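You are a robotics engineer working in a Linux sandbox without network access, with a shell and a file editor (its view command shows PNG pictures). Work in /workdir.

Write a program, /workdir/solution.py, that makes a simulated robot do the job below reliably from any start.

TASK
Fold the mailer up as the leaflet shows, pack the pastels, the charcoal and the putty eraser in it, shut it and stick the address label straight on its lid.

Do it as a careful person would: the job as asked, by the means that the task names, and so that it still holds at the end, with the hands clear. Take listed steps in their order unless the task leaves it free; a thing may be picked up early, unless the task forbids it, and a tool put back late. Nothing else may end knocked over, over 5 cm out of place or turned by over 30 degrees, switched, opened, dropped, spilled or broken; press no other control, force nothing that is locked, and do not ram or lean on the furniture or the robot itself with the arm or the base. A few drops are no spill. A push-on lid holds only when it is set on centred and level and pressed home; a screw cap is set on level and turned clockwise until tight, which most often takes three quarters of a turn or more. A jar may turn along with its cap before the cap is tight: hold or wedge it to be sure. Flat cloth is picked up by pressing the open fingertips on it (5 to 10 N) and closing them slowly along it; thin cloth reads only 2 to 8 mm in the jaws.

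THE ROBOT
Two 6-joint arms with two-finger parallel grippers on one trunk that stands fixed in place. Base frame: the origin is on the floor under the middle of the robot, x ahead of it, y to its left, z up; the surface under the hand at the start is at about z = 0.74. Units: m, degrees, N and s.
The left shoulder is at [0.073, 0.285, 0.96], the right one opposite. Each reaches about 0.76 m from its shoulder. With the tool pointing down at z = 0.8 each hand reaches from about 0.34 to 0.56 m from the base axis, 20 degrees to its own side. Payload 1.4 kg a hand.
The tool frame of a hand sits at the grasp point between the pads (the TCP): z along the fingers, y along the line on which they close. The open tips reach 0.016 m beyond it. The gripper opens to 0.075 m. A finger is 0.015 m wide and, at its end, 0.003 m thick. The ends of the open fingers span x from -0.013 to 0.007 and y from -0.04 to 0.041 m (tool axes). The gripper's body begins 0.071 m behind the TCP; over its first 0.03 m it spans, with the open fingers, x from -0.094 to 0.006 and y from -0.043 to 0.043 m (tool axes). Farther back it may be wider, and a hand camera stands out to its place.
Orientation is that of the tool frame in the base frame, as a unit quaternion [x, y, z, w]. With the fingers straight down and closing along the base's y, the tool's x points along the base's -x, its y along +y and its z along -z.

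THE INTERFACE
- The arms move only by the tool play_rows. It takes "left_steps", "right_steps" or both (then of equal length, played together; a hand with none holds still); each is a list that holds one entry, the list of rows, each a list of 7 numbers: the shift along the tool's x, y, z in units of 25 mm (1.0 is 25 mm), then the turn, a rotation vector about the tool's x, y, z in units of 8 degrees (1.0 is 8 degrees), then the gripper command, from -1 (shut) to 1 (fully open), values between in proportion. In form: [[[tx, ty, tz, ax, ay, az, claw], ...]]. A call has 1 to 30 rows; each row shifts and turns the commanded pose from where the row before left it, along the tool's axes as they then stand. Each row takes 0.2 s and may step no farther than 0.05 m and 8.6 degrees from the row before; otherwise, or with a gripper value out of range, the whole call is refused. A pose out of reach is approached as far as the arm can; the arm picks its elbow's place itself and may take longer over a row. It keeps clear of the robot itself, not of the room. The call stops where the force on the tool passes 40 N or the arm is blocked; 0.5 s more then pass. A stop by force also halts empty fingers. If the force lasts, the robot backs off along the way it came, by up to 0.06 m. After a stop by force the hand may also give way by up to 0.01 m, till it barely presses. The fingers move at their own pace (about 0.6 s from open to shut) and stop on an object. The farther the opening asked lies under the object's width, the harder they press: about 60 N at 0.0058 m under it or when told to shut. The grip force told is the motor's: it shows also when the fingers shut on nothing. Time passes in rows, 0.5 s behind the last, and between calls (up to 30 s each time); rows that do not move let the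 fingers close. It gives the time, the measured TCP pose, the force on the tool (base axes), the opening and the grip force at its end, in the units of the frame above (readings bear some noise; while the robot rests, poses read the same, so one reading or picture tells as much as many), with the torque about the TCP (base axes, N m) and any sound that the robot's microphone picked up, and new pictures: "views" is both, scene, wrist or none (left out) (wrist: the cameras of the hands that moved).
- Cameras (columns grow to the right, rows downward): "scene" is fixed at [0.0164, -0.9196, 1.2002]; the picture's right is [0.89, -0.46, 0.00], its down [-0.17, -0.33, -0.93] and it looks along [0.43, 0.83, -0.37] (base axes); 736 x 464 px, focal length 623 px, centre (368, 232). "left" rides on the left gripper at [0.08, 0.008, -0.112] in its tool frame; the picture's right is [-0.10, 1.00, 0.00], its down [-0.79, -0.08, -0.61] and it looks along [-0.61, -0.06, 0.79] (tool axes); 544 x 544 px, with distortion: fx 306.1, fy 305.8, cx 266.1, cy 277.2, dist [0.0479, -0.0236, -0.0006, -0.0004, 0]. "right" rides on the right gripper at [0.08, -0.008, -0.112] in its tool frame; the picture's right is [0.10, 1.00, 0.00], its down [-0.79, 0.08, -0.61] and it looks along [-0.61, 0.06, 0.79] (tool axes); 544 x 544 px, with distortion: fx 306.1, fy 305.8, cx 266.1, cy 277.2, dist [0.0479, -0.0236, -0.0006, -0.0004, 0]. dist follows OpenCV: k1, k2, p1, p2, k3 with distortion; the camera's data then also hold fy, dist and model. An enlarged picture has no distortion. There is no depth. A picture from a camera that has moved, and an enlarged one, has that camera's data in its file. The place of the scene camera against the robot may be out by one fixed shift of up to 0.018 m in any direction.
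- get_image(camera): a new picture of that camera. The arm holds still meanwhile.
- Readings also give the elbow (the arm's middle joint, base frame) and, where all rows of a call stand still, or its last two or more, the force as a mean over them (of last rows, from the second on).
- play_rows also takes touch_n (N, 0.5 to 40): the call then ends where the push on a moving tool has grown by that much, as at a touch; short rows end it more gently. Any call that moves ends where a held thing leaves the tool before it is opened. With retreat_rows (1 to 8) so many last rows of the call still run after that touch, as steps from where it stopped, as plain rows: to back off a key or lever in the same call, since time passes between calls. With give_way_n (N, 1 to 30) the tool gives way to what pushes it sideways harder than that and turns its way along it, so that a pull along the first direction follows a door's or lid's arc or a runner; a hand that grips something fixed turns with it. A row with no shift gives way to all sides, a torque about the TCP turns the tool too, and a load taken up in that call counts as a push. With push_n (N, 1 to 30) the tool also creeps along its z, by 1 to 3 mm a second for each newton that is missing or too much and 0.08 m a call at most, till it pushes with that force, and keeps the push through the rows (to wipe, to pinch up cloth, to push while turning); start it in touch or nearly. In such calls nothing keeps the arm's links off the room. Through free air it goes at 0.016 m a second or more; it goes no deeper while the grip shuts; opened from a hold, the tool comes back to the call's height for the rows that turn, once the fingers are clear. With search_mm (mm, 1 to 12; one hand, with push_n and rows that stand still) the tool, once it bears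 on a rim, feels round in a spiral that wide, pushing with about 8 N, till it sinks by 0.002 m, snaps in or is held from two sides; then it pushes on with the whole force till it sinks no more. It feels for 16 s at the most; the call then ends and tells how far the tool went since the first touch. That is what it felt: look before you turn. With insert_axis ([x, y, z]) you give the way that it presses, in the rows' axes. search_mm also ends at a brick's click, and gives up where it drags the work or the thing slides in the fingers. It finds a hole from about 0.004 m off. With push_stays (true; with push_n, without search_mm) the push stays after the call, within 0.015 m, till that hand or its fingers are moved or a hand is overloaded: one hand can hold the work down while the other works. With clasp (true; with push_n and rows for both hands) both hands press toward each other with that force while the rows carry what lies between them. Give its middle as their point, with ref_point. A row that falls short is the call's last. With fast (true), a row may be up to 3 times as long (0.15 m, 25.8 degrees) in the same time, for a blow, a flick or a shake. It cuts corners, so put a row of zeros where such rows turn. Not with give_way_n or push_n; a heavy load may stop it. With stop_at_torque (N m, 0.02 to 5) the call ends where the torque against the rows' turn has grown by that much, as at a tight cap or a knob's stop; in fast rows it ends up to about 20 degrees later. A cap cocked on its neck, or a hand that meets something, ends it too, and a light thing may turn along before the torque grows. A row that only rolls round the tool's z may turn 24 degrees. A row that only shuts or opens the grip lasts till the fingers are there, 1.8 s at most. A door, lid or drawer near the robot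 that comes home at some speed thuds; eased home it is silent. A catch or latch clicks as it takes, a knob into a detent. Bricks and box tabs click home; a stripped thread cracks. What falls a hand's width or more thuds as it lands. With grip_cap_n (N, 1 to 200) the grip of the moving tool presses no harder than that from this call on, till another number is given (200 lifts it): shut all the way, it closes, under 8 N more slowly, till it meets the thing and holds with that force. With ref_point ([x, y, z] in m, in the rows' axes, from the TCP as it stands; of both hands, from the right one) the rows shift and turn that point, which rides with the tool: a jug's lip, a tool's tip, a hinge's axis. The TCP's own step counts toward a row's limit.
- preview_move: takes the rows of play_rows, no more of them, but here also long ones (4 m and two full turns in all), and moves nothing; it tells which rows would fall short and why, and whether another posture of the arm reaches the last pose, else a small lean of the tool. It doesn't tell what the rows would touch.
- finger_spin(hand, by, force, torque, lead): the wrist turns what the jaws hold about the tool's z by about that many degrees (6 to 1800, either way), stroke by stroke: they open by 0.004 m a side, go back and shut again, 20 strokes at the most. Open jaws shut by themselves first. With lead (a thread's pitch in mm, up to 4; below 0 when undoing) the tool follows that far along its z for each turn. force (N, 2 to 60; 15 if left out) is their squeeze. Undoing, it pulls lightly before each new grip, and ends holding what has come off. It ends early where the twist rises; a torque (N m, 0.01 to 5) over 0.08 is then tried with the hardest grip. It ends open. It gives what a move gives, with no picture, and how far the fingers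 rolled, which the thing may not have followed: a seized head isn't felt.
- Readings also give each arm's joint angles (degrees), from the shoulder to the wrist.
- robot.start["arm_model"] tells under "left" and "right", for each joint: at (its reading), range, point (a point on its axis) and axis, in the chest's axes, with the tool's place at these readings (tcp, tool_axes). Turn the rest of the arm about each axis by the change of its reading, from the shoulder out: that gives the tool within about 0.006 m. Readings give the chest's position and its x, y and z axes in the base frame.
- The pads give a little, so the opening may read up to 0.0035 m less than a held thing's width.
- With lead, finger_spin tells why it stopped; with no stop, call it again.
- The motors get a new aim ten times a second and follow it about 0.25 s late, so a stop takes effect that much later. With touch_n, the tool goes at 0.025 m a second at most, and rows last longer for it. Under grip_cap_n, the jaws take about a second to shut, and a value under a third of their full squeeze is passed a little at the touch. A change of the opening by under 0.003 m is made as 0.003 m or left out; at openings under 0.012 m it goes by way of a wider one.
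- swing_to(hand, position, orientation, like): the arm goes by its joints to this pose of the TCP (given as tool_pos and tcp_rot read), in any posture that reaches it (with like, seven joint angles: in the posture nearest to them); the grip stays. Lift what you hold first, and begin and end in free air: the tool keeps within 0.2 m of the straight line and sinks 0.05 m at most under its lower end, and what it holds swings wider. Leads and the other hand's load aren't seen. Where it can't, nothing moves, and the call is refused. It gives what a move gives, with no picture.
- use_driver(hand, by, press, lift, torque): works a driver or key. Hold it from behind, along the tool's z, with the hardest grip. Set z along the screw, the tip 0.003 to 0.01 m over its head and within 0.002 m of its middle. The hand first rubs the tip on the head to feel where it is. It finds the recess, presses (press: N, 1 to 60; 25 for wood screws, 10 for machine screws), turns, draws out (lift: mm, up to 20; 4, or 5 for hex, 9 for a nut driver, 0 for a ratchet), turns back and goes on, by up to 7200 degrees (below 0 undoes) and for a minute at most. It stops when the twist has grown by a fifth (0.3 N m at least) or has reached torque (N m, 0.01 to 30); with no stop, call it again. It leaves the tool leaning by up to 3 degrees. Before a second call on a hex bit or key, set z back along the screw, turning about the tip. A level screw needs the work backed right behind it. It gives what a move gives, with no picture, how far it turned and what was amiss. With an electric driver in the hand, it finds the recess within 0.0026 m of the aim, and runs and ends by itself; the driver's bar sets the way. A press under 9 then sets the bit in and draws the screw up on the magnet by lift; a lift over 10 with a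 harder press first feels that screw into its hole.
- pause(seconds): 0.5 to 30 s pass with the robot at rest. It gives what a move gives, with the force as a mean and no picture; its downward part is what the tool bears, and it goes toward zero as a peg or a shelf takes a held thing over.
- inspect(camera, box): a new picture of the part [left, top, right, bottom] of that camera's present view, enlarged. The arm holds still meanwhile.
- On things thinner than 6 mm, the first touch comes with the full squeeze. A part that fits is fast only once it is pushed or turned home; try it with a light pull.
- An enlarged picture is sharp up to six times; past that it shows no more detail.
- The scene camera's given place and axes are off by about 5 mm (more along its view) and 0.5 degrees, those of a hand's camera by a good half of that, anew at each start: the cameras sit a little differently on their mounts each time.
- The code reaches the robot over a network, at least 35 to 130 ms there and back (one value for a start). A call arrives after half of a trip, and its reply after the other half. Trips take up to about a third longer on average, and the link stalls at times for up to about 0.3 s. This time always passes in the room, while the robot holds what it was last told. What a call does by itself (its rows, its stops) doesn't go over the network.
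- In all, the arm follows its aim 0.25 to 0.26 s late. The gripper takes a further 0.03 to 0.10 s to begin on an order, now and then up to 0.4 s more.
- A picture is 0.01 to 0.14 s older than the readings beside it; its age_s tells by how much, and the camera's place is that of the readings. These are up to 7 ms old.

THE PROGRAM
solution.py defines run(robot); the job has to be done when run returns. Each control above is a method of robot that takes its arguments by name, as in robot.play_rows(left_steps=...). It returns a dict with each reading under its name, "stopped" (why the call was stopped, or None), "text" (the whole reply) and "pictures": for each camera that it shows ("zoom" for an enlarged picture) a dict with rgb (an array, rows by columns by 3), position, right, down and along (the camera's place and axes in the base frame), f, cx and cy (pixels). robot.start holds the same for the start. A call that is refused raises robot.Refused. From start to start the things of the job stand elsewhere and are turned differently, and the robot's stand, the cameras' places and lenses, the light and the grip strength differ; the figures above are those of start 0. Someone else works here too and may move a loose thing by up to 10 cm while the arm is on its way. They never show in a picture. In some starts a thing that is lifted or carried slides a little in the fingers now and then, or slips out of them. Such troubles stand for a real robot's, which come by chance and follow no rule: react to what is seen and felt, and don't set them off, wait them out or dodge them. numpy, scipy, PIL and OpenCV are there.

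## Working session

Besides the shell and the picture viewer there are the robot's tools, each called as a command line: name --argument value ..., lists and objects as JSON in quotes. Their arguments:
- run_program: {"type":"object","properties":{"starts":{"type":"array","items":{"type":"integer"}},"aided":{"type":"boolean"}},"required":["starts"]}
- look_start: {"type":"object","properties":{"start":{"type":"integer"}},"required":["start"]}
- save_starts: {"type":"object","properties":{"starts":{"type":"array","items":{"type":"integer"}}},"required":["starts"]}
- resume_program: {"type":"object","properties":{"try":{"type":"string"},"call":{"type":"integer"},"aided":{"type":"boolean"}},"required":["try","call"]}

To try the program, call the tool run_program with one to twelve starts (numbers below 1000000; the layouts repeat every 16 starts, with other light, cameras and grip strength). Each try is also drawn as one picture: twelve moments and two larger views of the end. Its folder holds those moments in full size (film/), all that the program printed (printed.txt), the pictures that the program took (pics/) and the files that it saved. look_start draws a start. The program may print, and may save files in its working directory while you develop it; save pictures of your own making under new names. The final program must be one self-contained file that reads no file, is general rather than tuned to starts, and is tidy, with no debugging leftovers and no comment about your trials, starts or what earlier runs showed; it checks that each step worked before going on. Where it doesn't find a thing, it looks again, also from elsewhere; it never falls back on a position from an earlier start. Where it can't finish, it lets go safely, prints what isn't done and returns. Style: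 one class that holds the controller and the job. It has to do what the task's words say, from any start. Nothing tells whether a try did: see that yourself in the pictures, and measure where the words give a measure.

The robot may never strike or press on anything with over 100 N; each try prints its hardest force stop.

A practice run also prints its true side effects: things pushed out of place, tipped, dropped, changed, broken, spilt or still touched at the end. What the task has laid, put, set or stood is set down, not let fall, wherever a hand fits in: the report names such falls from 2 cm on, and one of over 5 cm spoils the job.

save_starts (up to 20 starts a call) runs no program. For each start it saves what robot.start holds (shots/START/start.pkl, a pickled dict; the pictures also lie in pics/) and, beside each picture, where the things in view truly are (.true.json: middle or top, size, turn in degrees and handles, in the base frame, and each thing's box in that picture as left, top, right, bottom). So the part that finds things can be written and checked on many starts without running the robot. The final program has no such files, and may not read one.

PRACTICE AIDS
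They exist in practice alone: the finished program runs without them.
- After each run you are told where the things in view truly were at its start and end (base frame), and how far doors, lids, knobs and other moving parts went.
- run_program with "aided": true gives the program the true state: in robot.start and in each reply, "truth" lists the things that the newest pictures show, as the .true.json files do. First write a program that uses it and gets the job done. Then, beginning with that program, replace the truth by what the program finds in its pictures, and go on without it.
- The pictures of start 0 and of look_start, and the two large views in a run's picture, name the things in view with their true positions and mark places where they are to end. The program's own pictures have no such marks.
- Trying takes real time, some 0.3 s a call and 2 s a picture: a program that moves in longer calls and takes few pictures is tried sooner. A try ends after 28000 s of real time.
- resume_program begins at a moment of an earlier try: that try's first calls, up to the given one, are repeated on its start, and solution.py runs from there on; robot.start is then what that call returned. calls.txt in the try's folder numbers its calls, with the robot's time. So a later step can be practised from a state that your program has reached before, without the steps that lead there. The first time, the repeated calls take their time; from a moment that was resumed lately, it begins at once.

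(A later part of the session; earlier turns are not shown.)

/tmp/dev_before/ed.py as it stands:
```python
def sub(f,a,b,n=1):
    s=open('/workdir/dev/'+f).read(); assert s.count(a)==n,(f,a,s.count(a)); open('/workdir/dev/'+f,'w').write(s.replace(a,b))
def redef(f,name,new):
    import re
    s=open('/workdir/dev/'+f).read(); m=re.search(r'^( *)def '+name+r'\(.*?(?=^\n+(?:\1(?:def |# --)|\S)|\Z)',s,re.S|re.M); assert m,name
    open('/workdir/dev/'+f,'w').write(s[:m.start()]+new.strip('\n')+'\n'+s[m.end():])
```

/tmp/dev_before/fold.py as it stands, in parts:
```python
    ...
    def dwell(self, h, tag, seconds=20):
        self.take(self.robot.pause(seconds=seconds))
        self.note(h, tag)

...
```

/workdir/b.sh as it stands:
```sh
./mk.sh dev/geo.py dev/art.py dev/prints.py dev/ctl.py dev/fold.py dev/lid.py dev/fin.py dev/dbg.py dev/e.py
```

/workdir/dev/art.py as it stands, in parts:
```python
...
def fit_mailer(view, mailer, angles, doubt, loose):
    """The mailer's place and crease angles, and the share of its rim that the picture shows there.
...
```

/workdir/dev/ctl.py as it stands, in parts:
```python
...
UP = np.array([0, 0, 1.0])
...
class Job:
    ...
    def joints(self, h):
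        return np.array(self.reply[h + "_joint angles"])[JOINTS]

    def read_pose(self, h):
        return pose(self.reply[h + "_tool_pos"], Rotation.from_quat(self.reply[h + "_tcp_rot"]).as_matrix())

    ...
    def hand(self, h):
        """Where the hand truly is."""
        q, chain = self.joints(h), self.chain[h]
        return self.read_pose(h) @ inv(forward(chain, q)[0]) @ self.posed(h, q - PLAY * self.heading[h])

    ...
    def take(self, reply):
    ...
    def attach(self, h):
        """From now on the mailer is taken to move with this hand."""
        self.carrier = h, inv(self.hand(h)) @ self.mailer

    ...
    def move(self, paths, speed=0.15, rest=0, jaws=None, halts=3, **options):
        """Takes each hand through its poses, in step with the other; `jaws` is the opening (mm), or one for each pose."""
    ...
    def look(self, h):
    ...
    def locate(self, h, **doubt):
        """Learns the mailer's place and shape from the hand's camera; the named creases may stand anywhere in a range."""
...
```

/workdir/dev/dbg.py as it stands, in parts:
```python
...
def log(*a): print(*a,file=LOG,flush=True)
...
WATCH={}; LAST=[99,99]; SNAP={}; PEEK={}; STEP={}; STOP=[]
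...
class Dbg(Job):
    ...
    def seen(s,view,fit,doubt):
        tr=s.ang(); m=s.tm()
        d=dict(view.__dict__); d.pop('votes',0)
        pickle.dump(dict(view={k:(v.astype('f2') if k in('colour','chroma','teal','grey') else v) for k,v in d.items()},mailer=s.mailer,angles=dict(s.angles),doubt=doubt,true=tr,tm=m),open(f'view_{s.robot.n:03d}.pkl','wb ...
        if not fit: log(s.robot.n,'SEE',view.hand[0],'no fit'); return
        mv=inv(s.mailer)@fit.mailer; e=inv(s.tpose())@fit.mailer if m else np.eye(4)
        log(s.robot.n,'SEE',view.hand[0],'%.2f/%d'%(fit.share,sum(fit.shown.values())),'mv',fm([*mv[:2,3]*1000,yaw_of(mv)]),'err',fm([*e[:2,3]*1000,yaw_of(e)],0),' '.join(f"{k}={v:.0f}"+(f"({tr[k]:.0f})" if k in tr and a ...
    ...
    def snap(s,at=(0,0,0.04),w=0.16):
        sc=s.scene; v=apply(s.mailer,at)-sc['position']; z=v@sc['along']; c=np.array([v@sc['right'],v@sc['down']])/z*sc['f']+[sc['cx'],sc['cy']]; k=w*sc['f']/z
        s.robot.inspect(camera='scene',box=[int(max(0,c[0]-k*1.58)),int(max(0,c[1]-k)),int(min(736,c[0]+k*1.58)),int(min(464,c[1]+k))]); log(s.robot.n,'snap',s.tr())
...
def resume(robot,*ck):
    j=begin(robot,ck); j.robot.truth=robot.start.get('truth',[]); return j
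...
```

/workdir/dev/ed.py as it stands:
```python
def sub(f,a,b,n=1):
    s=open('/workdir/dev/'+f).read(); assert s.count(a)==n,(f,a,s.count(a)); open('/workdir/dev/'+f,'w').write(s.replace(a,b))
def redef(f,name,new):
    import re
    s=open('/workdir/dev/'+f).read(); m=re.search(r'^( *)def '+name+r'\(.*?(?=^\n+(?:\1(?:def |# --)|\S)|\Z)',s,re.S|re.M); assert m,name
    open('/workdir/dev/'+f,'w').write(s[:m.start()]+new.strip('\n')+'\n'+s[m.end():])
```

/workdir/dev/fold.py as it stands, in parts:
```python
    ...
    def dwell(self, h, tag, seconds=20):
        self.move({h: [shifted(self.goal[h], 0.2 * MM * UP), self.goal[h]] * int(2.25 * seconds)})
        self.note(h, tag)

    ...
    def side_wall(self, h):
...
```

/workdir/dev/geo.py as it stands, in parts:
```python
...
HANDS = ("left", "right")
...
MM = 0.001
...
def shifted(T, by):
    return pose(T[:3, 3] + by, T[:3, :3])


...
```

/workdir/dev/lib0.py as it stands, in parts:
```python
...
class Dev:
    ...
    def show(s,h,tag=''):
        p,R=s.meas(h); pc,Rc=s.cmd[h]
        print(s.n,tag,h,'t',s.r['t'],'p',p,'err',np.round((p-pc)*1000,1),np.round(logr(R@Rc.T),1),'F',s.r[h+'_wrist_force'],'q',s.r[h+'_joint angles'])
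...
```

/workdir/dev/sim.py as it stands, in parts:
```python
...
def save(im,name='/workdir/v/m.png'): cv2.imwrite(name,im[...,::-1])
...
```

resume_program --try "124_start168" --call 72 --aided true

```text
start 168: the program ran to its end; ended at 170 s after 5 calls; force stops 0; side effects: none; picture: runs/131_start168/film.png
truly, at the start (base frame, m): mailer middle [0.415, 0.09, 0.741], turned -90.0 degrees; pastels middle [0.46, -0.344, 0.757], turned -123.0 degrees; mailer inside top [0.419, 0.09, 0.743], turned -90.0 degrees; charcoal middle [0.399, -0.3, 0.756], turned -129.0 degrees; putty eraser middle [0.341, -0.271, 0.756], turned -118.0 degrees; label middle [0.398, 0.43, 0.815], turned -90.0 degrees; mailer front wall middle [0.321, 0.09, 0.741], turned to 0.0 degrees (shut 90.0, open 0.0); mailer right inner wall middle [0.416, -0.121, 0.741], turned to 0.0 degrees (shut 90.0, open 0.0); mailer right front ear middle [0.323, -0.031, 0.741], turned to -0.0 degrees (shut 90.0, open 0.0); mailer right wall top middle [0.416, -0.083, 0.741], turned to 0.0 degrees (shut 90.0, open 0.0); mailer left front ear middle [0.322, 0.212, 0.741], turned to -0.0 degrees (shut 90.0, open 0.0); picking board middle [0.407, -0.306, 0.744], turned -126.0 degrees; mailer right outer wall middle [0.416, -0.044, 0.741], turned to -0.0 degrees (shut 90.0, open 0.0); mailer left outer wall middle [0.415, 0.224, 0.741], turned to -0.0 degrees (shut 90.0, open 0.0); mailer left wall top middle [0.415, 0.263, 0.741], turned to 0.0 degrees (shut 90.0, open 0.0); mailer right back ear middle [0.509, -0.031, 0.741], turned to 0.0 degrees (shut 90.0, open 0.0)
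truly, at the end (base frame, m): mailer middle [0.366, 0.083, 0.742], turned -90.0 degrees; pastels middle [0.46, -0.344, 0.757], turned -123.0 degrees; mailer inside top [0.37, 0.083, 0.743], turned -90.0 degrees; charcoal middle [0.399, -0.3, 0.756], turned -129.0 degrees; putty eraser middle [0.341, -0.271, 0.756], turned -118.0 degrees; label middle [0.398, 0.43, 0.815], turned -90.0 degrees; mailer front wall middle [0.273, 0.082, 0.748], turned to 11.0 degrees (shut 90.0, open 0.0); mailer left front ear middle [0.273, 0.204, 0.748], turned to 0.0 degrees (shut 90.0, open 0.0); mailer left outer wall middle [0.366, 0.217, 0.742], turned to 0.4 degrees (shut 90.0, open 0.0); mailer left wall top middle [0.366, 0.256, 0.742], turned to 0.2 degrees (shut 90.0, open 0.0); mailer right front ear middle [0.274, -0.039, 0.748], turned to 0.0 degrees (shut 90.0, open 0.0); picking board middle [0.407, -0.306, 0.744], turned -126.0 degrees; mailer left inner wall middle [0.365, 0.294, 0.742], turned to -0.0 degrees (shut 90.0, open 0.0); mailer back wall middle [0.461, 0.083, 0.742], turned to -0.0 degrees (shut 90.0, open 0.0); mailer left back ear middle [0.459, 0.205, 0.742], turned to 0.0 degrees (shut 90.0, open 0.0); mailer right outer wall middle [0.367, -0.051, 0.742], turned to 0.5 degrees (shut 90.0, open 0.0)
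truly, parts that move: mailer front wall turns from 90 (shut) to 0 (open) degrees: 0 at the start, 0 to 37 on the way, 11 at the end; mailer right inner wall turns from 90 (shut) to 0 (open) degrees: 0 at the start, 0 to 0 on the way, 0 at the end; mailer right front ear turns from 90 (shut) to 0 (open) degrees: -0 at the start, -0 to -0 on the way, 0 at the end; mailer right wall top turns from 90 (shut) to 0 (open) degrees: 0 at the start, 0 to 0.2 on the way, 0.2 at the end; mailer left front ear turns from 90 (shut) to 0 (open) degrees: -0 at the start, -0 to -0 on the way, 0 at the end; mailer right outer wall turns from 90 (shut) to 0 (open) degrees: -0 at the start, -0 to 0.6 on the way, 0.5 at the end; mailer left outer wall turns from 90 (shut) to 0 (open) degrees: -0 at the start, -0 to 0.6 on the way, 0.4 at the end; mailer left wall top turns from 90 (shut) to 0 (open) degrees: 0 at the start, 0 to 0.2 on the way, 0.2 at the end
```

```bash
cd /workdir && d=$(ls -d runs/*_start168 | sort | tail -1); cat $d/log.txt | cut -c1-300; tail -8 $d/calls.txt | tr '\n' ';'
```

```text
54 held l p -36.1,-80.7,21.8 d -8,27,-28 F -0,1,2 g55 M(0.366,0.083,0.742,-90.0,t0) front=11
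57 up l p -53.4,-96.4,158.2 d -7,6,-28 F 2,3,1 g75 
70 150.0 s play_rows;71 151.4 s play_rows;72 154.9 s play_rows;73 162.1 s play_rows;74 163.9 s play_rows;75 166.1 s play_rows;76 167.0 s play_rows;77 169.8 s play_rows;
```

```bash
cd /workdir && python3 - <<'EOF'
exec(open('/workdir/dev/ed.py').read())
sub('fold.py','''        self.move({h: [shifted(self.goal[h], 0.2 * MM * UP), self.goal[h]] * int(2.25 * seconds)})
''','''        self.take(self.robot.pause(seconds=seconds))
''')
EOF
sed -n 228,264p runs/124_start175/calls.txt | awk '{printf "%s:%.1f%s ", $1, $2-p, ($4=="play_rows"?"":$4); p=$2}'; echo; sed -n 229,262p runs/125_start175/calls.txt | awk '{printf "%s:%.1f%s ", $1, $2-p, ($4=="play_rows"?"":$4); p=$2}'
```

```text
228:553.2 229:8.5pause 230:2.2 231:0.8 232:2.8 233:0.0get_image 234:1.5 235:1.4 236:1.0 237:1.0 238:6.6 239:1.1 240:1.4 241:1.7 242:1.0 243:1.8 244:6.3 245:2.2 246:6.4 247:1.0 248:1.7 249:1.4 250:1.8 251:1.4 252:2.2 253:1.1 254:4.6 255:1.0 256:2.2 257:1.2 258:1.0 259:0.9 260:2.2 261:1.2 262:2.3 263:0.1get_image 264:3.8 
229:552.1 230:8.5pause 231:2.2 232:0.8 233:2.8 234:0.1get_image 235:1.5 236:1.5 237:1.0 238:6.6 239:1.2 240:1.5 241:1.6 242:1.0 243:2.1 244:6.4 245:2.1 246:6.5 247:1.4 248:1.8 249:1.2 250:2.3 251:2.2 252:1.2 253:4.6 254:1.1 255:2.2 256:1.1 257:5.0 258:1.4 259:1.4 260:3.8 261:3.8 262:0.0get_image 
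```

```bash
cd /workdir && cat > dev/e.py <<'EOF'
def exp(robot):
    j=resume(robot,'125_start175','c246'); j.carrier=None; j.reply=robot.start; j._a={}; j._m=0
    for h in HANDS: j.show(h,'probe')
    j.snap((-0.08,0,0.04),0.1)
    for h in HANDS:
        v=j.look(h); j.seen(v,fit_mailer(v,j.mailer,j.angles,{},['back','lid']),{})
EOF
./b.sh
```

```text
built
```

resume_program --try "124_start175" --call 246 --aided true

```text
start 175: the program ran to its end; ended at 601 s after 3 calls; force stops 0; side effects: kit mailer lid is still touched; kit mailer right dust is still touched; kit mailer left side is still touched; kit mailer left inner is still touched; picture: runs/132_start175/film.png
truly, at the start (base frame, m): mailer middle [0.332, 0.062, 0.741], turned -100.0 degrees; pastels middle [0.384, -0.338, 0.757], turned -84.0 degrees; mailer inside top [0.336, 0.062, 0.743], turned -100.0 degrees; charcoal middle [0.309, -0.342, 0.756], turned -90.0 degrees; putty eraser middle [0.245, -0.356, 0.756], turned -79.0 degrees; label middle [0.298, 0.38, 0.815], turned -90.0 degrees; mailer front wall middle [0.24, 0.08, 0.741], turned to 0.0 degrees (shut 90.0, open 0.0); mailer right front ear middle [0.219, -0.04, 0.741], turned to -0.0 degrees (shut 90.0, open 0.0); mailer right outer wall middle [0.308, -0.069, 0.741], turned to -0.0 degrees (shut 90.0, open 0.0); mailer right wall top middle [0.301, -0.108, 0.741], turned to 0.0 degrees (shut 90.0, open 0.0); mailer back wall middle [0.425, 0.045, 0.741], turned to -0.0 degrees (shut 90.0, open 0.0); mailer left front ear middle [0.263, 0.199, 0.741], turned to -0.0 degrees (shut 90.0, open 0.0); mailer right back ear middle [0.402, -0.074, 0.741], turned to 0.0 degrees (shut 90.0, open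 0.0); mailer left outer wall middle [0.357, 0.194, 0.741], turned to -0.0 degrees (shut 90.0, open 0.0); mailer right inner wall middle [0.294, -0.145, 0.741], turned to 0.0 degrees (shut 90.0, open 0.0); mailer left back ear middle [0.446, 0.165, 0.741], turned to 0.0 degrees (shut 90.0, open 0.0)
truly, at the end (base frame, m): mailer middle [0.354, 0.027, 0.741], turned -91.0 degrees; pastels middle [0.384, -0.338, 0.757], turned -84.0 degrees; mailer inside top [0.358, 0.027, 0.743], turned -91.0 degrees; charcoal middle [0.309, -0.342, 0.756], turned -90.0 degrees; putty eraser middle [0.245, -0.356, 0.756], turned -79.0 degrees; label middle [0.298, 0.38, 0.815], turned -90.0 degrees; mailer left inner wall middle [0.356, 0.107, 0.782], turned to 83.5 degrees (shut 90.0, open 0.0); mailer left outer wall middle [0.357, 0.126, 0.777], turned to 88.9 degrees (shut 90.0, open 0.0); mailer right lid wing middle [0.438, -0.088, 0.863], turned to 1.4 degrees (shut 90.0, open 0.0); mailer left front ear middle [0.319, 0.123, 0.779], turned to 89.3 degrees (shut 90.0, open 0.0); mailer left wall top middle [0.357, 0.123, 0.813], turned to 75.7 degrees (shut 90.0, open 0.0); mailer left back ear middle [0.389, 0.121, 0.776], turned to 89.5 degrees (shut 90.0, open 0.0); mailer lid middle [0.441, 0.025, 0.863], turned to -28.2 degrees (shut 90.0, open 0.0); mailer front wall middle [0.291, 0.029, 0.776], turned to 82.1 degrees (shut 90.0, open 0.0); mailer right back ear middle [0.416, -0.095, 0.776], turned to -10.8 degrees (shut 90.0, open 0.0); mailer back wall middle [0.414, 0.026, 0.777], turned to 89.7 degrees (shut 90.0, open 0.0)
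truly, parts that move: mailer front wall turns from 90 (shut) to 0 (open) degrees: 0 at the start, 0 to 153.9 on the way, 82.1 at the end; mailer right front ear turns from 90 (shut) to 0 (open) degrees: -0 at the start, -54.6 to 140.9 on the way, 83.9 at the end; mailer right outer wall turns from 90 (shut) to 0 (open) degrees: -0 at the start, -0 to 0.4 on the way, 0.3 at the end; mailer right wall top turns from 90 (shut) to 0 (open) degrees: 0 at the start, 0 to 0.2 on the way, 0.2 at the end; mailer back wall turns from 90 (shut) to 0 (open) degrees: -0 at the start, -0 to 146.2 on the way, 89.7 at the end; mailer left front ear turns from 90 (shut) to 0 (open) degrees: -0 at the start, -54.6 to 148.2 on the way, 89.3 at the end; mailer right back ear turns from 90 (shut) to 0 (open) degrees: 0 at the start, -23.7 to 0 on the way, -10.8 at the end; mailer left outer wall turns from 90 (shut) to 0 (open) degrees: -0 at the start, -0.1 to 88.9 on the way, 88.9 at the end
```

```bash
cd /workdir && d=$(ls -d runs/*_start175 | sort | tail -1); cat $d/log.txt | cut -c1-300; ls $d/pics
```

```text
246 probe l p -80.9,-8.3,17.3 d -3,1,-1 F -2,-3,2 g32 M(0.354,0.027,0.741,-91.0,t0) back=90 bearL=90 bearR=-11 fearL=89 front=82 innerL=84 lid=-28 outerL=89 topL=76 wingR=1
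246 probe r p 77.8,86.6,115.6 d 10,8,-18 F 1,1,10 g2 
247 snap 
248 SEE l 0.67/95 mv 6.2,4.3,1.0 err 5,-5,-0 front=90(82) bearR=0(-11) topL=92(76) innerL=66(84)
249 SEE r 0.79/169 mv 3.5,1.5,1.3 err 3,-8,0 front=90(82) bearR=0(-11) topL=92(76) innerL=66(84)
289_zoom.json
289_zoom.png
290_left.json
290_left.png
291_right.json
291_right.png
```

```bash
cd /workdir && python3 -c "
from PIL import Image
d='runs/132_start175/pics/'
ims=[Image.open(d+n).convert('RGB') for n in ('289_zoom.png','290_left.png','291_right.png')]
W=sum(i.width for i in ims); o=Image.new('RGB',(W,544)); x=0
for i in ims: o.paste(i,(x,0)); x+=i.width
o.save('v/a.png')"; for f in runs/123_start*/log.txt runs/117_start*/log.txt; do sed -n '/===== 6/,/===== 7/p' $f | grep -E "creased|forked|squeezed" | sed -E 's/^[0-9]+ (creased|forked|squeezed) . p [^ ]* d [^ ]* F [^ ]* (g[0-9]+) (M[^ ]* )?/\1 \2 /; s/lid=-?[0-9]+ ?//; s/(inner|top|outer|ear)[LR]/\1/g' | tr '\n' '|'; echo; done | cut -c1-230
```

```text
creased g48 inner=17 top=44 wingR=1|forked g32 bear=90 inner=60 outer=90 top=99|squeezed g8 fear=90 front=87 inner=110 top=71|
creased g51 inner=14 outer=33 top=47|forked g31 back=89 bear=90 inner=59 outer=90 top=99|squeezed g8 inner=110 top=70|
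creased g48 inner=15 outer=30 top=44|forked g32 bear=90 inner=59 outer=90 top=99|squeezed g9 front=88 inner=106 top=74|
creased g48 inner=15 top=45|forked g30 bear=90 fear=90 front=84 inner=69 outer=90 top=91|squeezed g8 inner=110 top=70|
creased g48 inner=18 outer=30 top=42|forked g31 bear=90 fear=90 front=91 inner=60 outer=90 top=99|squeezed g8 inner=110 top=70|
creased g50 inner=16 top=41|forked g33 bear=90 fear=90 inner=60 outer=90 top=98|squeezed g8 inner=112 top=68|
creased g48 inner=15 top=45|forked g31 bear=90 inner=60 outer=90 top=99|squeezed g8 inner=112 top=68|
creased g48 inner=15 outer=31 top=44|forked g32 bear=90 fear=90 inner=60 outer=90 top=99|squeezed g8 inner=108 top=72|
creased g49 inner=17 outer=31 top=42 wingL=-1|forked g32 bear=90 fear=90 inner=59 outer=90 top=99|squeezed g8 inner=112 top=69|
creased g48 back=88 inner=16 outer=32 top=42|forked g31 bear=90 fear=90 inner=60 outer=90 top=99|squeezed g8 front=89 inner=105 top=75|
creased g48 back=89 inner=14 outer=32 top=44|forked g33 bear=90 front=86 inner=59 outer=90 top=98|squeezed g8 inner=111 top=69|
creased g48 inner=16 top=42|forked g31 bear=90 fear=90 front=88 inner=58 outer=90 top=99|squeezed g8 inner=110 top=70|
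creased g48 inner=17 outer=31 top=42|forked g33 bear=90 fear=90 inner=59 outer=90 top=99|squeezed g8 inner=106 top=74|

creased g48 inner=13 outer=33 top=47|forked g31 bear=90 fear=90 front=87 inner=60 outer=90 top=99|squeezed g8 inner=108 top=72|
creased g48 inner=14 top=43|forked g32 bear=90 inner=58 outer=90 top=98|squeezed g8 fear=90 inner=112 top=69|
creased g48 inner=16 outer=31 top=43|forked g32 bear=90 fear=91 inner=60 outer=90 top=99|squeezed g8 fear=90 inner=110 top=70|
creased g48 inner=16 outer=30 top=46 wingL=-1|forked g31 bear=90 inner=60 outer=90 top=99|squeezed g9 fear=90 front=86 inner=111 top=69|
creased g49 inner=17 outer=31 top=41|forked g31 bear=90 fear=90 inner=59 outer=90 top=99|squeezed g8 back=86 front=87 inner=110 top=70|
creased g49 inner=16 top=44|forked g32 bear=90 fear=90 front=89 inner=58 outer=90 top=99|squeezed g8 front=87 inner=110 top=70|
creased g48 inner=14 outer=33 top=45|forked g31 bear=90 fear=90 inner=59 outer=90 top=99|squeezed g9 inner=108 top=72|
creased g51 inner=15 outer=32 top=44|forked g31 bear=90 fear=90 inner=59 outer=90 top=99|squeezed g8 inner=108 top=72|
creased g48 inner=14 outer=31 top=45|forked g31 bear=90 fear=90 front=86 inner=59 outer=90 top=99|squeezed g9 inner=106 top=74|
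creased g50 inner=16 outer=33 top=42|forked g32 bear=90 fear=90 front=88 inner=58 outer=90 top=99|squeezed g9 inner=107 top=73|
```

View /workdir/v/a.png

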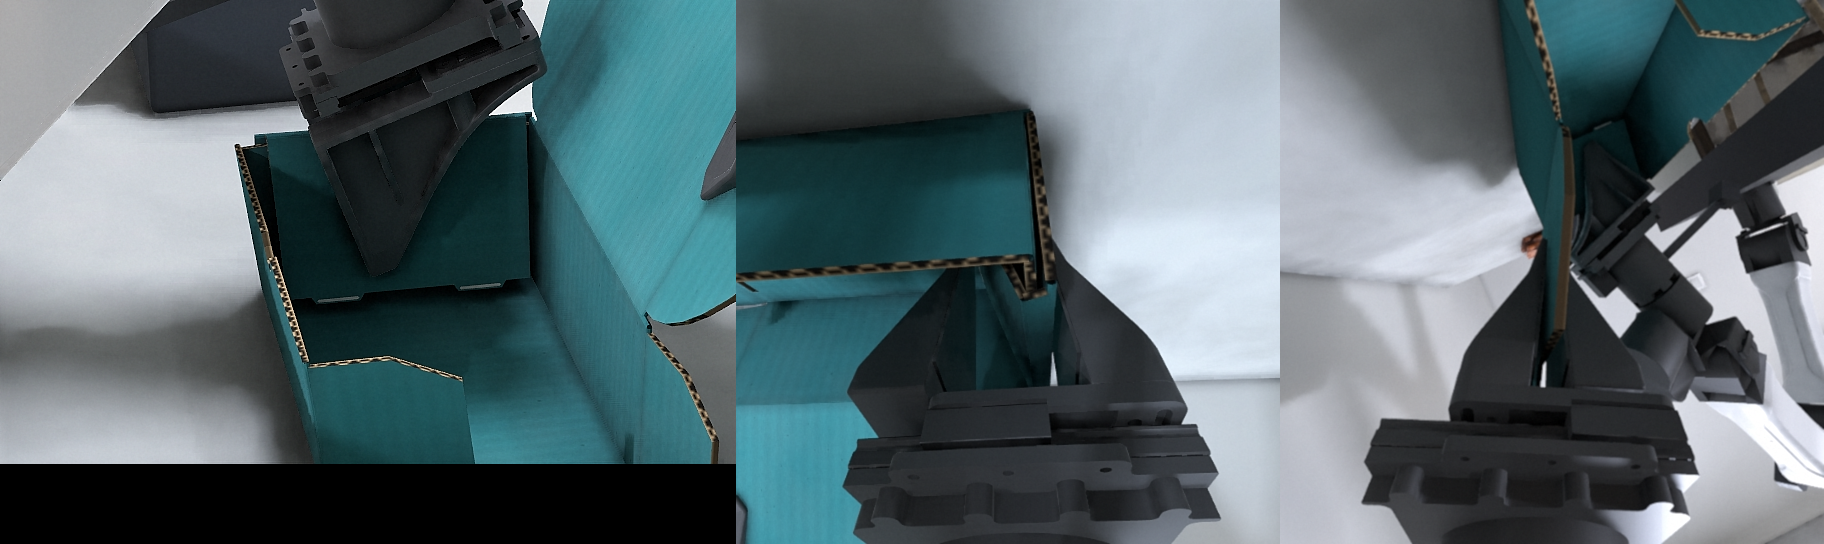

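```bash
cd /workdir && cat > dev/fronts.py <<'EOF'
import sys,glob,re
for r in sys.argv[1:]:
    for f in sorted(glob.glob(f'/workdir/runs/{r}_start*/log.txt')):
        a={}; step=-1; out=[]
        for l in open(f):
            m=re.match(r'===== (\d+)',l)
            if m:
                step=int(m[1])
                if 3<=step<=6: out.append(f"s{step}:{a.get('front')}")
                continue
            w=l.split()
            if len(w)<3 or w[0] in '#~': continue
            if w[1]=='SEE':
                for k,v,t in re.findall(r'(\w+)=(-?\d+)(?:\((-?\d+)\))?',l):
                    if t: a[k]=int(t)
                continue
            for k,v in re.findall(r'(\w+)=(-?\d+)',l): a[k]=int(v)
            if step==6 and w[1] in('held','raised','creased','forked','squeezed'):
                t=w[2].upper()
                out.append(f"{w[1][:4]}:{a.get('front')}/{a.get('fear'+t)}"+(f"[{a.get('top'+t)},{a.get('inner'+t)}]" if w[1] in('forked',) else ''))
        if len(out)>5: print(f.split('/')[3][:3],f.split('/')[3][9:],' '.join(out))
EOF
python3 dev/fronts.py 113 117 123 125; grep -n '"inner\|"top\|"fear\|"outer\|inner"' dev/geo.py dev/art.py | head; sed -n '/^def make_panels/,/^PANELS/p' dev/*.py | head -50
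```

```text
113 120 s3:91 s4:87 s5:87 s6:91 held:91/90 rais:91/90 crea:91/90 fork:86/90[99,59] sque:86/90
113 121 s3:92 s4:88 s5:88 s6:88 rais:88/90 crea:88/90 fork:87/90[99,59] sque:87/90
113 124 s3:92 s4:86 s5:88 s6:88 held:88/88 rais:88/88 crea:88/88 fork:86/90[98,60] sque:86/90
113 126 s3:92 s4:89 s5:87 s6:90 held:90/91 rais:90/91 crea:90/91 fork:86/90[99,59] sque:86/90
113 129 s3:93 s4:87 s5:87 s6:91 held:91/87 rais:91/88 crea:91/88 fork:86/90[99,60] sque:86/90
113 130 s3:92 s4:88 s5:88 s6:91 held:91/88 rais:91/90 crea:91/90 fork:88/90[99,60] sque:87/90
113 131 s3:92 s4:89 s5:90 s6:90 held:90/93 rais:90/93 crea:90/93 fork:87/92[99,59] sque:86/90
113 133 s3:92 s4:89 s5:87 s6:89 held:89/88 rais:89/89 crea:89/89 fork:86/90[98,60] sque:86/90
113 135 s3:92 s4:88 s5:88 s6:92 held:92/86 rais:92/88 crea:92/88 fork:86/90[99,60] sque:86/90
113 136 s3:91 s4:87 s5:88 s6:90 held:90/89 rais:90/89 crea:90/89 fork:86/89[97,61] sque:86/89
113 138 s3:93 s4:87 s5:88 s6:88 held:88/83 rais:88/85 crea:88/85 fork:86/90[98,60] sque:86/90
113 142 s3:92 s4:87 s5:87 s6:89 held:89/89 rais:89/89 crea:89/89 fork:86/89[99,59] sque:86/89
117 144 s3:93 s4:87 s5:88 s6:91 held:91/88 rais:91/88 crea:91/88 fork:91/90[99,59] sque:91/90
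117 146 s3:92 s4:88 s5:88 s6:92 held:92/91 rais:92/91 crea:92/91 fork:87/90[99,60] sque:87/90
117 147 s3:91 s4:90 s5:89 s6:90 held:90/92 rais:90/92 crea:90/92 fork:90/92[98,58] sque:90/90
117 148 s3:91 s4:87 s5:87 s6:91 held:91/92 rais:91/92 crea:91/92 fork:91/91[99,60] sque:91/90
117 149 s3:92 s4:89 s5:88 s6:87 held:87/92 rais:87/92 crea:87/92 fork:87/92[99,60] sque:86/90
117 150 s3:91 s4:87 s5:88 s6:90 held:90/87 rais:90/89 crea:90/89 fork:90/90[99,59] sque:87/90
117 151 s3:92 s4:88 s5:87 s6:92 held:92/86 rais:92/87 crea:92/87 fork:89/90[99,58] sque:87/90
117 152 s3:90 s4:88 s5:87 s6:91 held:91/89 rais:91/89 crea:91/89 fork:91/90[99,59] sque:91/90
117 153 s3:92 s4:89 s5:88 s6:88 held:88/88 rais:88/88 crea:88/88 fork:88/90[99,59] sque:88/90
117 154 s3:93 s4:88 s5:88 s6:88 held:88/82 rais:88/84 crea:88/84 fork:86/90[99,59] sque:86/90
117 155 s3:91 s4:87 s5:88 s6:89 held:89/85 rais:89/86 crea:89/86 fork:88/90[99,58] sque:88/90
123 156 s3:92 s4:87 s5:88 s6:88 held:88/91 rais:88/91 crea:88/91 fork:88/91[99,60] sque:87/90
123 157 s3:92 s4:87 s5:88 s6:90 held:90/90 rais:90/90 crea:90/90 fork:90/90[99,59] sque:90/90
123 158 s3:92 s4:88 s5:87 s6:90 held:90/90 rais:90/90 crea:90/90 fork:90/90[99,59] sque:88/90
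123 159 s3:92 s4:86 s5:87 s6:87 held:87/87 rais:87/87 crea:87/87 fork:84/90[91,69] sque:84/90
123 160 s3:92 s4:88 s5:87 s6:92 held:92/89 rais:92/89 crea:92/89 fork:91/90[99,60] sque:91/90
123 161 s3:92 s4:87 s5:87 s6:91 held:91/88 rais:91/88 crea:91/88 fork:91/90[98,60] sque:91/90
123 162 s3:93 s4:88 s5:88 s6:91 held:91/90 rais:91/90 crea:91/90 fork:91/90[99,60] sque:91/90
123 163 s3:92 s4:88 s5:89 s6:91 held:91/89 rais:91/89 crea:91/89 fork:91/90[99,60] sque:91/90
123 164 s3:93 s4:87 s5:87 s6:87 held:87/91 rais:87/91 crea:87/91 fork:87/90[99,59] sque:87/90
123 165 s3:93 s4:88 s5:88 s6:90 held:90/87 rais:90/87 crea:90/87 fork:90/90[99,60] sque:89/90
123 166 s3:92 s4:87 s5:88 s6:89 held:89/89 rais:89/89 crea:89/89 fork:86/89[98,59] sque:86/89
123 167 s3:92 s4:87 s5:88 s6:91 held:91/82 rais:91/85 crea:91/85 fork:88/90[99,58] sque:88/90
125 168 s3:91 s4:87 s5:87 s6:86 held:86/89 rais:86/89 crea:86/89 fork:86/90[99,59] sque:86/90
125 173 s3:91 s4:87 s5:88 s6:89 held:89/88 rais:89/88 crea:89/88 fork:86/90[99,59] sque:86/90
125 175 s3:92 s4:88 s5:87 s6:89 held:89/88 rais:89/88 crea:89/88 fork:89/90[99,57] sque:89/90
dev/geo.py:138:                ("fear", "front", 95, [(x, -y) for x, y in ear]),
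dev/geo.py:140:                ("outer", "base", 98.3, [(98.3, -60.2), (169.3, -60.2), (169.3, 60.2), (98.3, 60.2)]),
dev/geo.py:141:                ("top", "outer" + tag, 169.3, [(169.3, -56.2), (176, -56), (176, 56), (169.3, 56.2)]),
dev/geo.py:142:                ("inner", "top" + tag, 176, inner + [(x, -y) for x, y in inner[::-1]]),
```

```bash
cd /workdir && sed -n 128,146p dev/geo.py | cut -c1-170; cat > dev/e.py <<'EOF'
def prep(robot):
    j=resume(robot,'125_start175','c213'); j.carrier=None; j.reply=robot.start; j._a={}; j._m=0; h='left'
    j.command[h],j.aimed[h],j.goal[h]=j.read_pose(h),j.joints(h),j.hand(h); j.adrift={h}
    j.attach('right'); j.locate(h,back=(50,115),lid=(-40,30),bearL=(-50,120),front=(70,100),fearL=(60,110))
    for g in HANDS: j.show(g,'probe')
    return j
def exp(robot):
    j=prep(robot); h='left'; g='right'
    j.move({g: shifted(j.goal[g], -4 * MM * UP)})
    WATCH.update(front=0,fearL=0); STEP[7]=1; STOP.append('squeezed')
    j.side_wall(h)
EOF
./b.sh
```

```text
        "base": (None, (0, 0), (1, 0), mirrored([(98.3, -59), (98.3, 59)])),
        "front": ("base", (0, -59), (-1, 0),
                  mirrored([(0, -118), (8, -121.3), (11.2, -129.3), (95, -129.3), (95, -59)])[:-1]),
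        "back": ("base", (0, 59), (1, 0), mirrored([(95, 59), (95, 129), (87.3, 129), (87.3, 130.1)])),
        "lid": ("back", (0, 130.1), (1, 0), mirrored([(87.3, 130.1), (87.3, 244.3)])),
        "tuck": ("lid", (0, 244.3), (1, 0),
                 mirrored([(82.2, 244.3), (82.1, 287), (79.6, 297.2), (73.2, 304.4), (66, 307.7), (58, 308.4)])),
    }
    for side, tag in ((1, "R"), (-1, "L")):
        for name, parent, x, shape in (
                ("fear", "front", 95, [(x, -y) for x, y in ear]),
                ("bear", "back", 95, ear),
                ("outer", "base", 98.3, [(98.3, -60.2), (169.3, -60.2), (169.3, 60.2), (98.3, 60.2)]),
                ("top", "outer" + tag, 169.3, [(169.3, -56.2), (176, -56), (176, 56), (169.3, 56.2)]),
                ("inner", "top" + tag, 176, inner + [(x, -y) for x, y in inner[::-1]]),
                ("wing", "lid", 87.1, wing)):
            parts[name + tag] = (parent, (side * x, 0), (0, -side), [(side * u, v) for u, v in shape])
    panels = {}
    for name, (parent, pivot, axis, shape) in parts.items():
built
```

resume_program --try "124_start175" --call 215 --aided true

```text
start 175: the simulator could not run this start; take another
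```

```bash
cd /workdir && d=$(ls -d runs/*_start175 | sort | tail -1); cat $d/log.txt | cut -c1-230
```

```text
(no output)
```

```bash
cd /workdir; ls -d runs/13*; ls runs/133_start175; cat runs/133_start175/printed.txt 2>/dev/null | tail; sed -n 120,127p dev/geo.py | cut -c1-200
```

```text
runs/130_start168
runs/131_start168
runs/132_start175
runs/133_start175
log.txt
printed.txt
solution.py
    def mirrored(half):
        return half + [(-x, y) for x, y in half[::-1]]

    ear = [(95, 61.5), (145.5, 61.5), (149.1, 65), (149.1, 111.6), (123.5, 125.6), (95, 127.3)]
    wing = [(87.1, 131.5), (97, 133.5), (107, 137.3), (117, 143.8), (127, 152.6), (137.8, 165.2),
            (148.2, 180.2), (148.2, 215.7), (87.1, 237)]
    inner = [(176, -56), (244, -53.2), (244, -42), (245, -41), (245, -21), (244, -20)]
    parts = {
```

resume_program --try "124_start175" --call 215 --aided true

```text
start 175: the program ran to its end; ended at 614 s after 41 calls; force stops 0; side effects: kit mailer lid is still touched; kit mailer right dust is still touched; kit mailer left side is still touched; kit mailer left inner is still touched; picture: runs/134_start175/film.png
truly, at the start (base frame, m): mailer middle [0.332, 0.062, 0.741], turned -100.0 degrees; pastels middle [0.384, -0.338, 0.757], turned -84.0 degrees; mailer inside top [0.336, 0.062, 0.743], turned -100.0 degrees; charcoal middle [0.309, -0.342, 0.756], turned -90.0 degrees; putty eraser middle [0.245, -0.356, 0.756], turned -79.0 degrees; label middle [0.298, 0.38, 0.815], turned -90.0 degrees; mailer front wall middle [0.24, 0.08, 0.741], turned to 0.0 degrees (shut 90.0, open 0.0); mailer right front ear middle [0.219, -0.04, 0.741], turned to -0.0 degrees (shut 90.0, open 0.0); mailer right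 outer wall middle [0.308, -0.069, 0.741], turned to -0.0 degrees (shut 90.0, open 0.0); mailer right wall top middle [0.301, -0.108, 0.741], turned to 0.0 degrees (shut 90.0, open 0.0); mailer back wall middle [0.425, 0.045, 0.741], turned to -0.0 degrees (shut 90.0, open 0.0); mailer left front ear middle [0.263, 0.199, 0.741], turned to -0.0 degrees (shut 90.0, open 0.0); mailer right back ear middle [0.402, -0.074, 0.741], turned to 0.0 degrees (shut 90.0, open 0.0); mailer left outer wall middle [0.357, 0.194, 0.741], turned to -0.0 degrees (shut 90.0, open 0.0); mailer right inner wall middle [0.294, -0.145, 0.741], turned to 0.0 degrees (shut 90.0, open 0.0); mailer left back ear middle [0.446, 0.165, 0.741], turned to 0.0 degrees (shut 90.0, open 0.0)
truly, at the end (base frame, m): mailer middle [0.354, 0.028, 0.741], turned -92.0 degrees; pastels middle [0.384, -0.338, 0.757], turned -84.0 degrees; mailer inside top [0.358, 0.028, 0.743], turned -92.0 degrees; charcoal middle [0.309, -0.342, 0.756], turned -90.0 degrees; putty eraser middle [0.245, -0.356, 0.756], turned -79.0 degrees; label middle [0.298, 0.38, 0.815], turned -90.0 degrees; mailer left outer wall middle [0.357, 0.126, 0.777], turned to 89.9 degrees (shut 90.0, open 0.0); mailer left inner wall middle [0.357, 0.12, 0.78], turned to 109.2 degrees (shut 90.0, open 0.0); mailer left front ear middle [0.32, 0.124, 0.779], turned to 89.5 degrees (shut 90.0, open 0.0); mailer right lid wing middle [0.44, -0.088, 0.863], turned to 1.0 degrees (shut 90.0, open 0.0); mailer left wall top middle [0.357, 0.123, 0.814], turned to 70.9 degrees (shut 90.0, open 0.0); mailer left back ear middle [0.391, 0.122, 0.777], turned to 89.6 degrees (shut 90.0, open 0.0); mailer lid middle [0.443, 0.025, 0.863], turned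 to -25.6 degrees (shut 90.0, open 0.0); mailer right back ear middle [0.416, -0.095, 0.775], turned to -10.8 degrees (shut 90.0, open 0.0); mailer front wall middle [0.291, 0.029, 0.776], turned to 83.1 degrees (shut 90.0, open 0.0); mailer back wall middle [0.415, 0.026, 0.777], turned to 87.5 degrees (shut 90.0, open 0.0)
truly, parts that move: mailer front wall turns from 90 (shut) to 0 (open) degrees: 0 at the start, 0 to 153.9 on the way, 83.1 at the end; mailer right front ear turns from 90 (shut) to 0 (open) degrees: -0 at the start, -54.6 to 140.9 on the way, 83.9 at the end; mailer right outer wall turns from 90 (shut) to 0 (open) degrees: -0 at the start, -0 to 0.4 on the way, 0.3 at the end; mailer right wall top turns from 90 (shut) to 0 (open) degrees: 0 at the start, 0 to 0.2 on the way, 0.2 at the end; mailer back wall turns from 90 (shut) to 0 (open) degrees: -0 at the start, -0 to 146.2 on the way, 87.5 at the end; mailer left front ear turns from 90 (shut) to 0 (open) degrees: -0 at the start, -54.6 to 148.2 on the way, 89.5 at the end; mailer right back ear turns from 90 (shut) to 0 (open) degrees: 0 at the start, -23.7 to 0 on the way, -10.8 at the end; mailer left outer wall turns from 90 (shut) to 0 (open) degrees: -0 at the start, -0.1 to 89.9 on the way, 89.9 at the end
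```

```bash
cd /workdir; d=$(ls -d runs/*_start175 | sort | tail -1); cat $d/log.txt | cut -c1-230
```

```text
214 SEE l 0.82/292 mv -1.3,-1.8,0.5 err 2,-11,-0 front=82 back=88 lid=-26 bearR=0(-11) fearL=89 bearL=87
214 probe l p -150.7,-39.6,187.0 d 0,0,0 F -1,1,-2 g0 M(0.354,0.03,0.742,-91.0,t0) back=87 bearR=-11 fearL=88 fearR=84 lid=-24 wingR=1
214 probe r p 76.7,90.3,116.8 d 13,5,-15 F -0,1,9 g2 
   ~ 216 front 81.4 glide<park<side_wall
   ~ 218 fearL 88.4 glide<pry<raise_side
220 SEE l 0.93/109 mv -2.2,5.4,-0.3 err 1,-8,-1 bearR=0(-11)
224 touch l p -247.7,-8.7,-1.7 d 1,2,-1 F 0,0,7 g74 M(0.355,0.031,0.742,-92.0,t0) bearL=86 lid=-25
225 down l p -250.9,-15.9,-6.2 d -20,-21,-3 F 4,-1,27 g74 back=88
227 pinned l p -177.9,-14.8,-4.5 d -20,-23,-10 F 4,-3,27 g72 
228 lifted l p -174.5,-15.0,-2.5 d -16,-25,-9 F -1,-1,26 g70 innerL=5
229 pried l p -172.7,-12.0,-2.9 d 24,-17,-17 F -1,3,25 g64 bearL=97 innerL=39
230 held l p -199.7,-6.9,21.1 d 21,-17,-22 F -2,3,24 g64 
234 SEE l 0.97/161 mv -0.9,-1.3,-0.1 err -0,-9,0 bearR=0(-11) innerL=18
237 behind l p -215.1,-9.0,6.0 d 3,2,0 F -2,-3,1 g72 bearL=86 innerL=18
239 raised l p -189.7,-8.5,87.9 d 2,1,2 F 0,-1,1 g48 M(0.355,0.03,0.742,-92.0,t0) back=87 innerL=22 outerL=33 topL=1
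241 inserted l p -153.7,-24.5,38.5 d 2,2,0 F -2,0,4 g36 M(0.355,0.031,0.742,-92.0,t0) outerL=32
243 pinched l p -154.9,-21.6,38.4 d 4,3,1 F -3,-2,4 g2 M(0.355,0.029,0.742,-92.0,t0) innerL=4 topL=21
244 creased l p -141.0,-18.7,142.2 d 0,-2,3 F 1,-0,-3 g48 M(0.354,0.028,0.742,-91.0,t0) back=88 innerL=16 topL=42
246 st0 l p -170.2,-8.5,92.2 d 2,1,1 F 0,-3,0 g60 
247 st1 l p -109.4,-10.8,84.5 d 0,2,-2 F -1,1,3 g60 innerL=26 outerL=53 topL=66
248 st2 l p -75.1,-10.2,86.1 d -0,1,-0 F -2,-3,0 g54 innerL=27 outerL=68 topL=69
249 st3 l p -61.7,-11.3,73.8 d -0,-0,-2 F -2,-3,1 g44 M(0.354,0.028,0.741,-91.0,t0) bearL=89 front=81 innerL=28 outerL=84 topL=73
   ~ 250 fearL 93.3 turning<turning<trace
250 st4 l p -60.8,-9.6,55.0 d -1,-3,-2 F -3,-3,4 g36 fearL=93 front=82 innerL=49 outerL=90 topL=79
   ~ 251 fearL 89.2 turning<turning<trace
   ~ 251 front 82.7 turning<turning<trace
251 st5 l p -62.0,-8.4,36.5 d -1,-2,-2 F -1,-2,2 g35 fearL=89 innerL=67 outerL=88
252 st6 l p -64.1,-8.5,18.8 d -3,2,-2 F 0,-1,3 g32 M(0.355,0.028,0.741,-91.0,t0) front=83 innerL=79
252 forked l p -80.0,-8.3,18.2 d -3,1,-2 F 0,-1,3 g32 
254 squeezed l p -91.4,-7.7,13.5 d -4,-0,-1 F 4,-0,1 g8 M(0.354,0.028,0.741,-92.0,t0) innerL=109 outerL=90 topL=71
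EXC SystemError('squeezed') ['exp:2192', 'side_wall:1519', 'roll_side:1499', 'note:2087']
```

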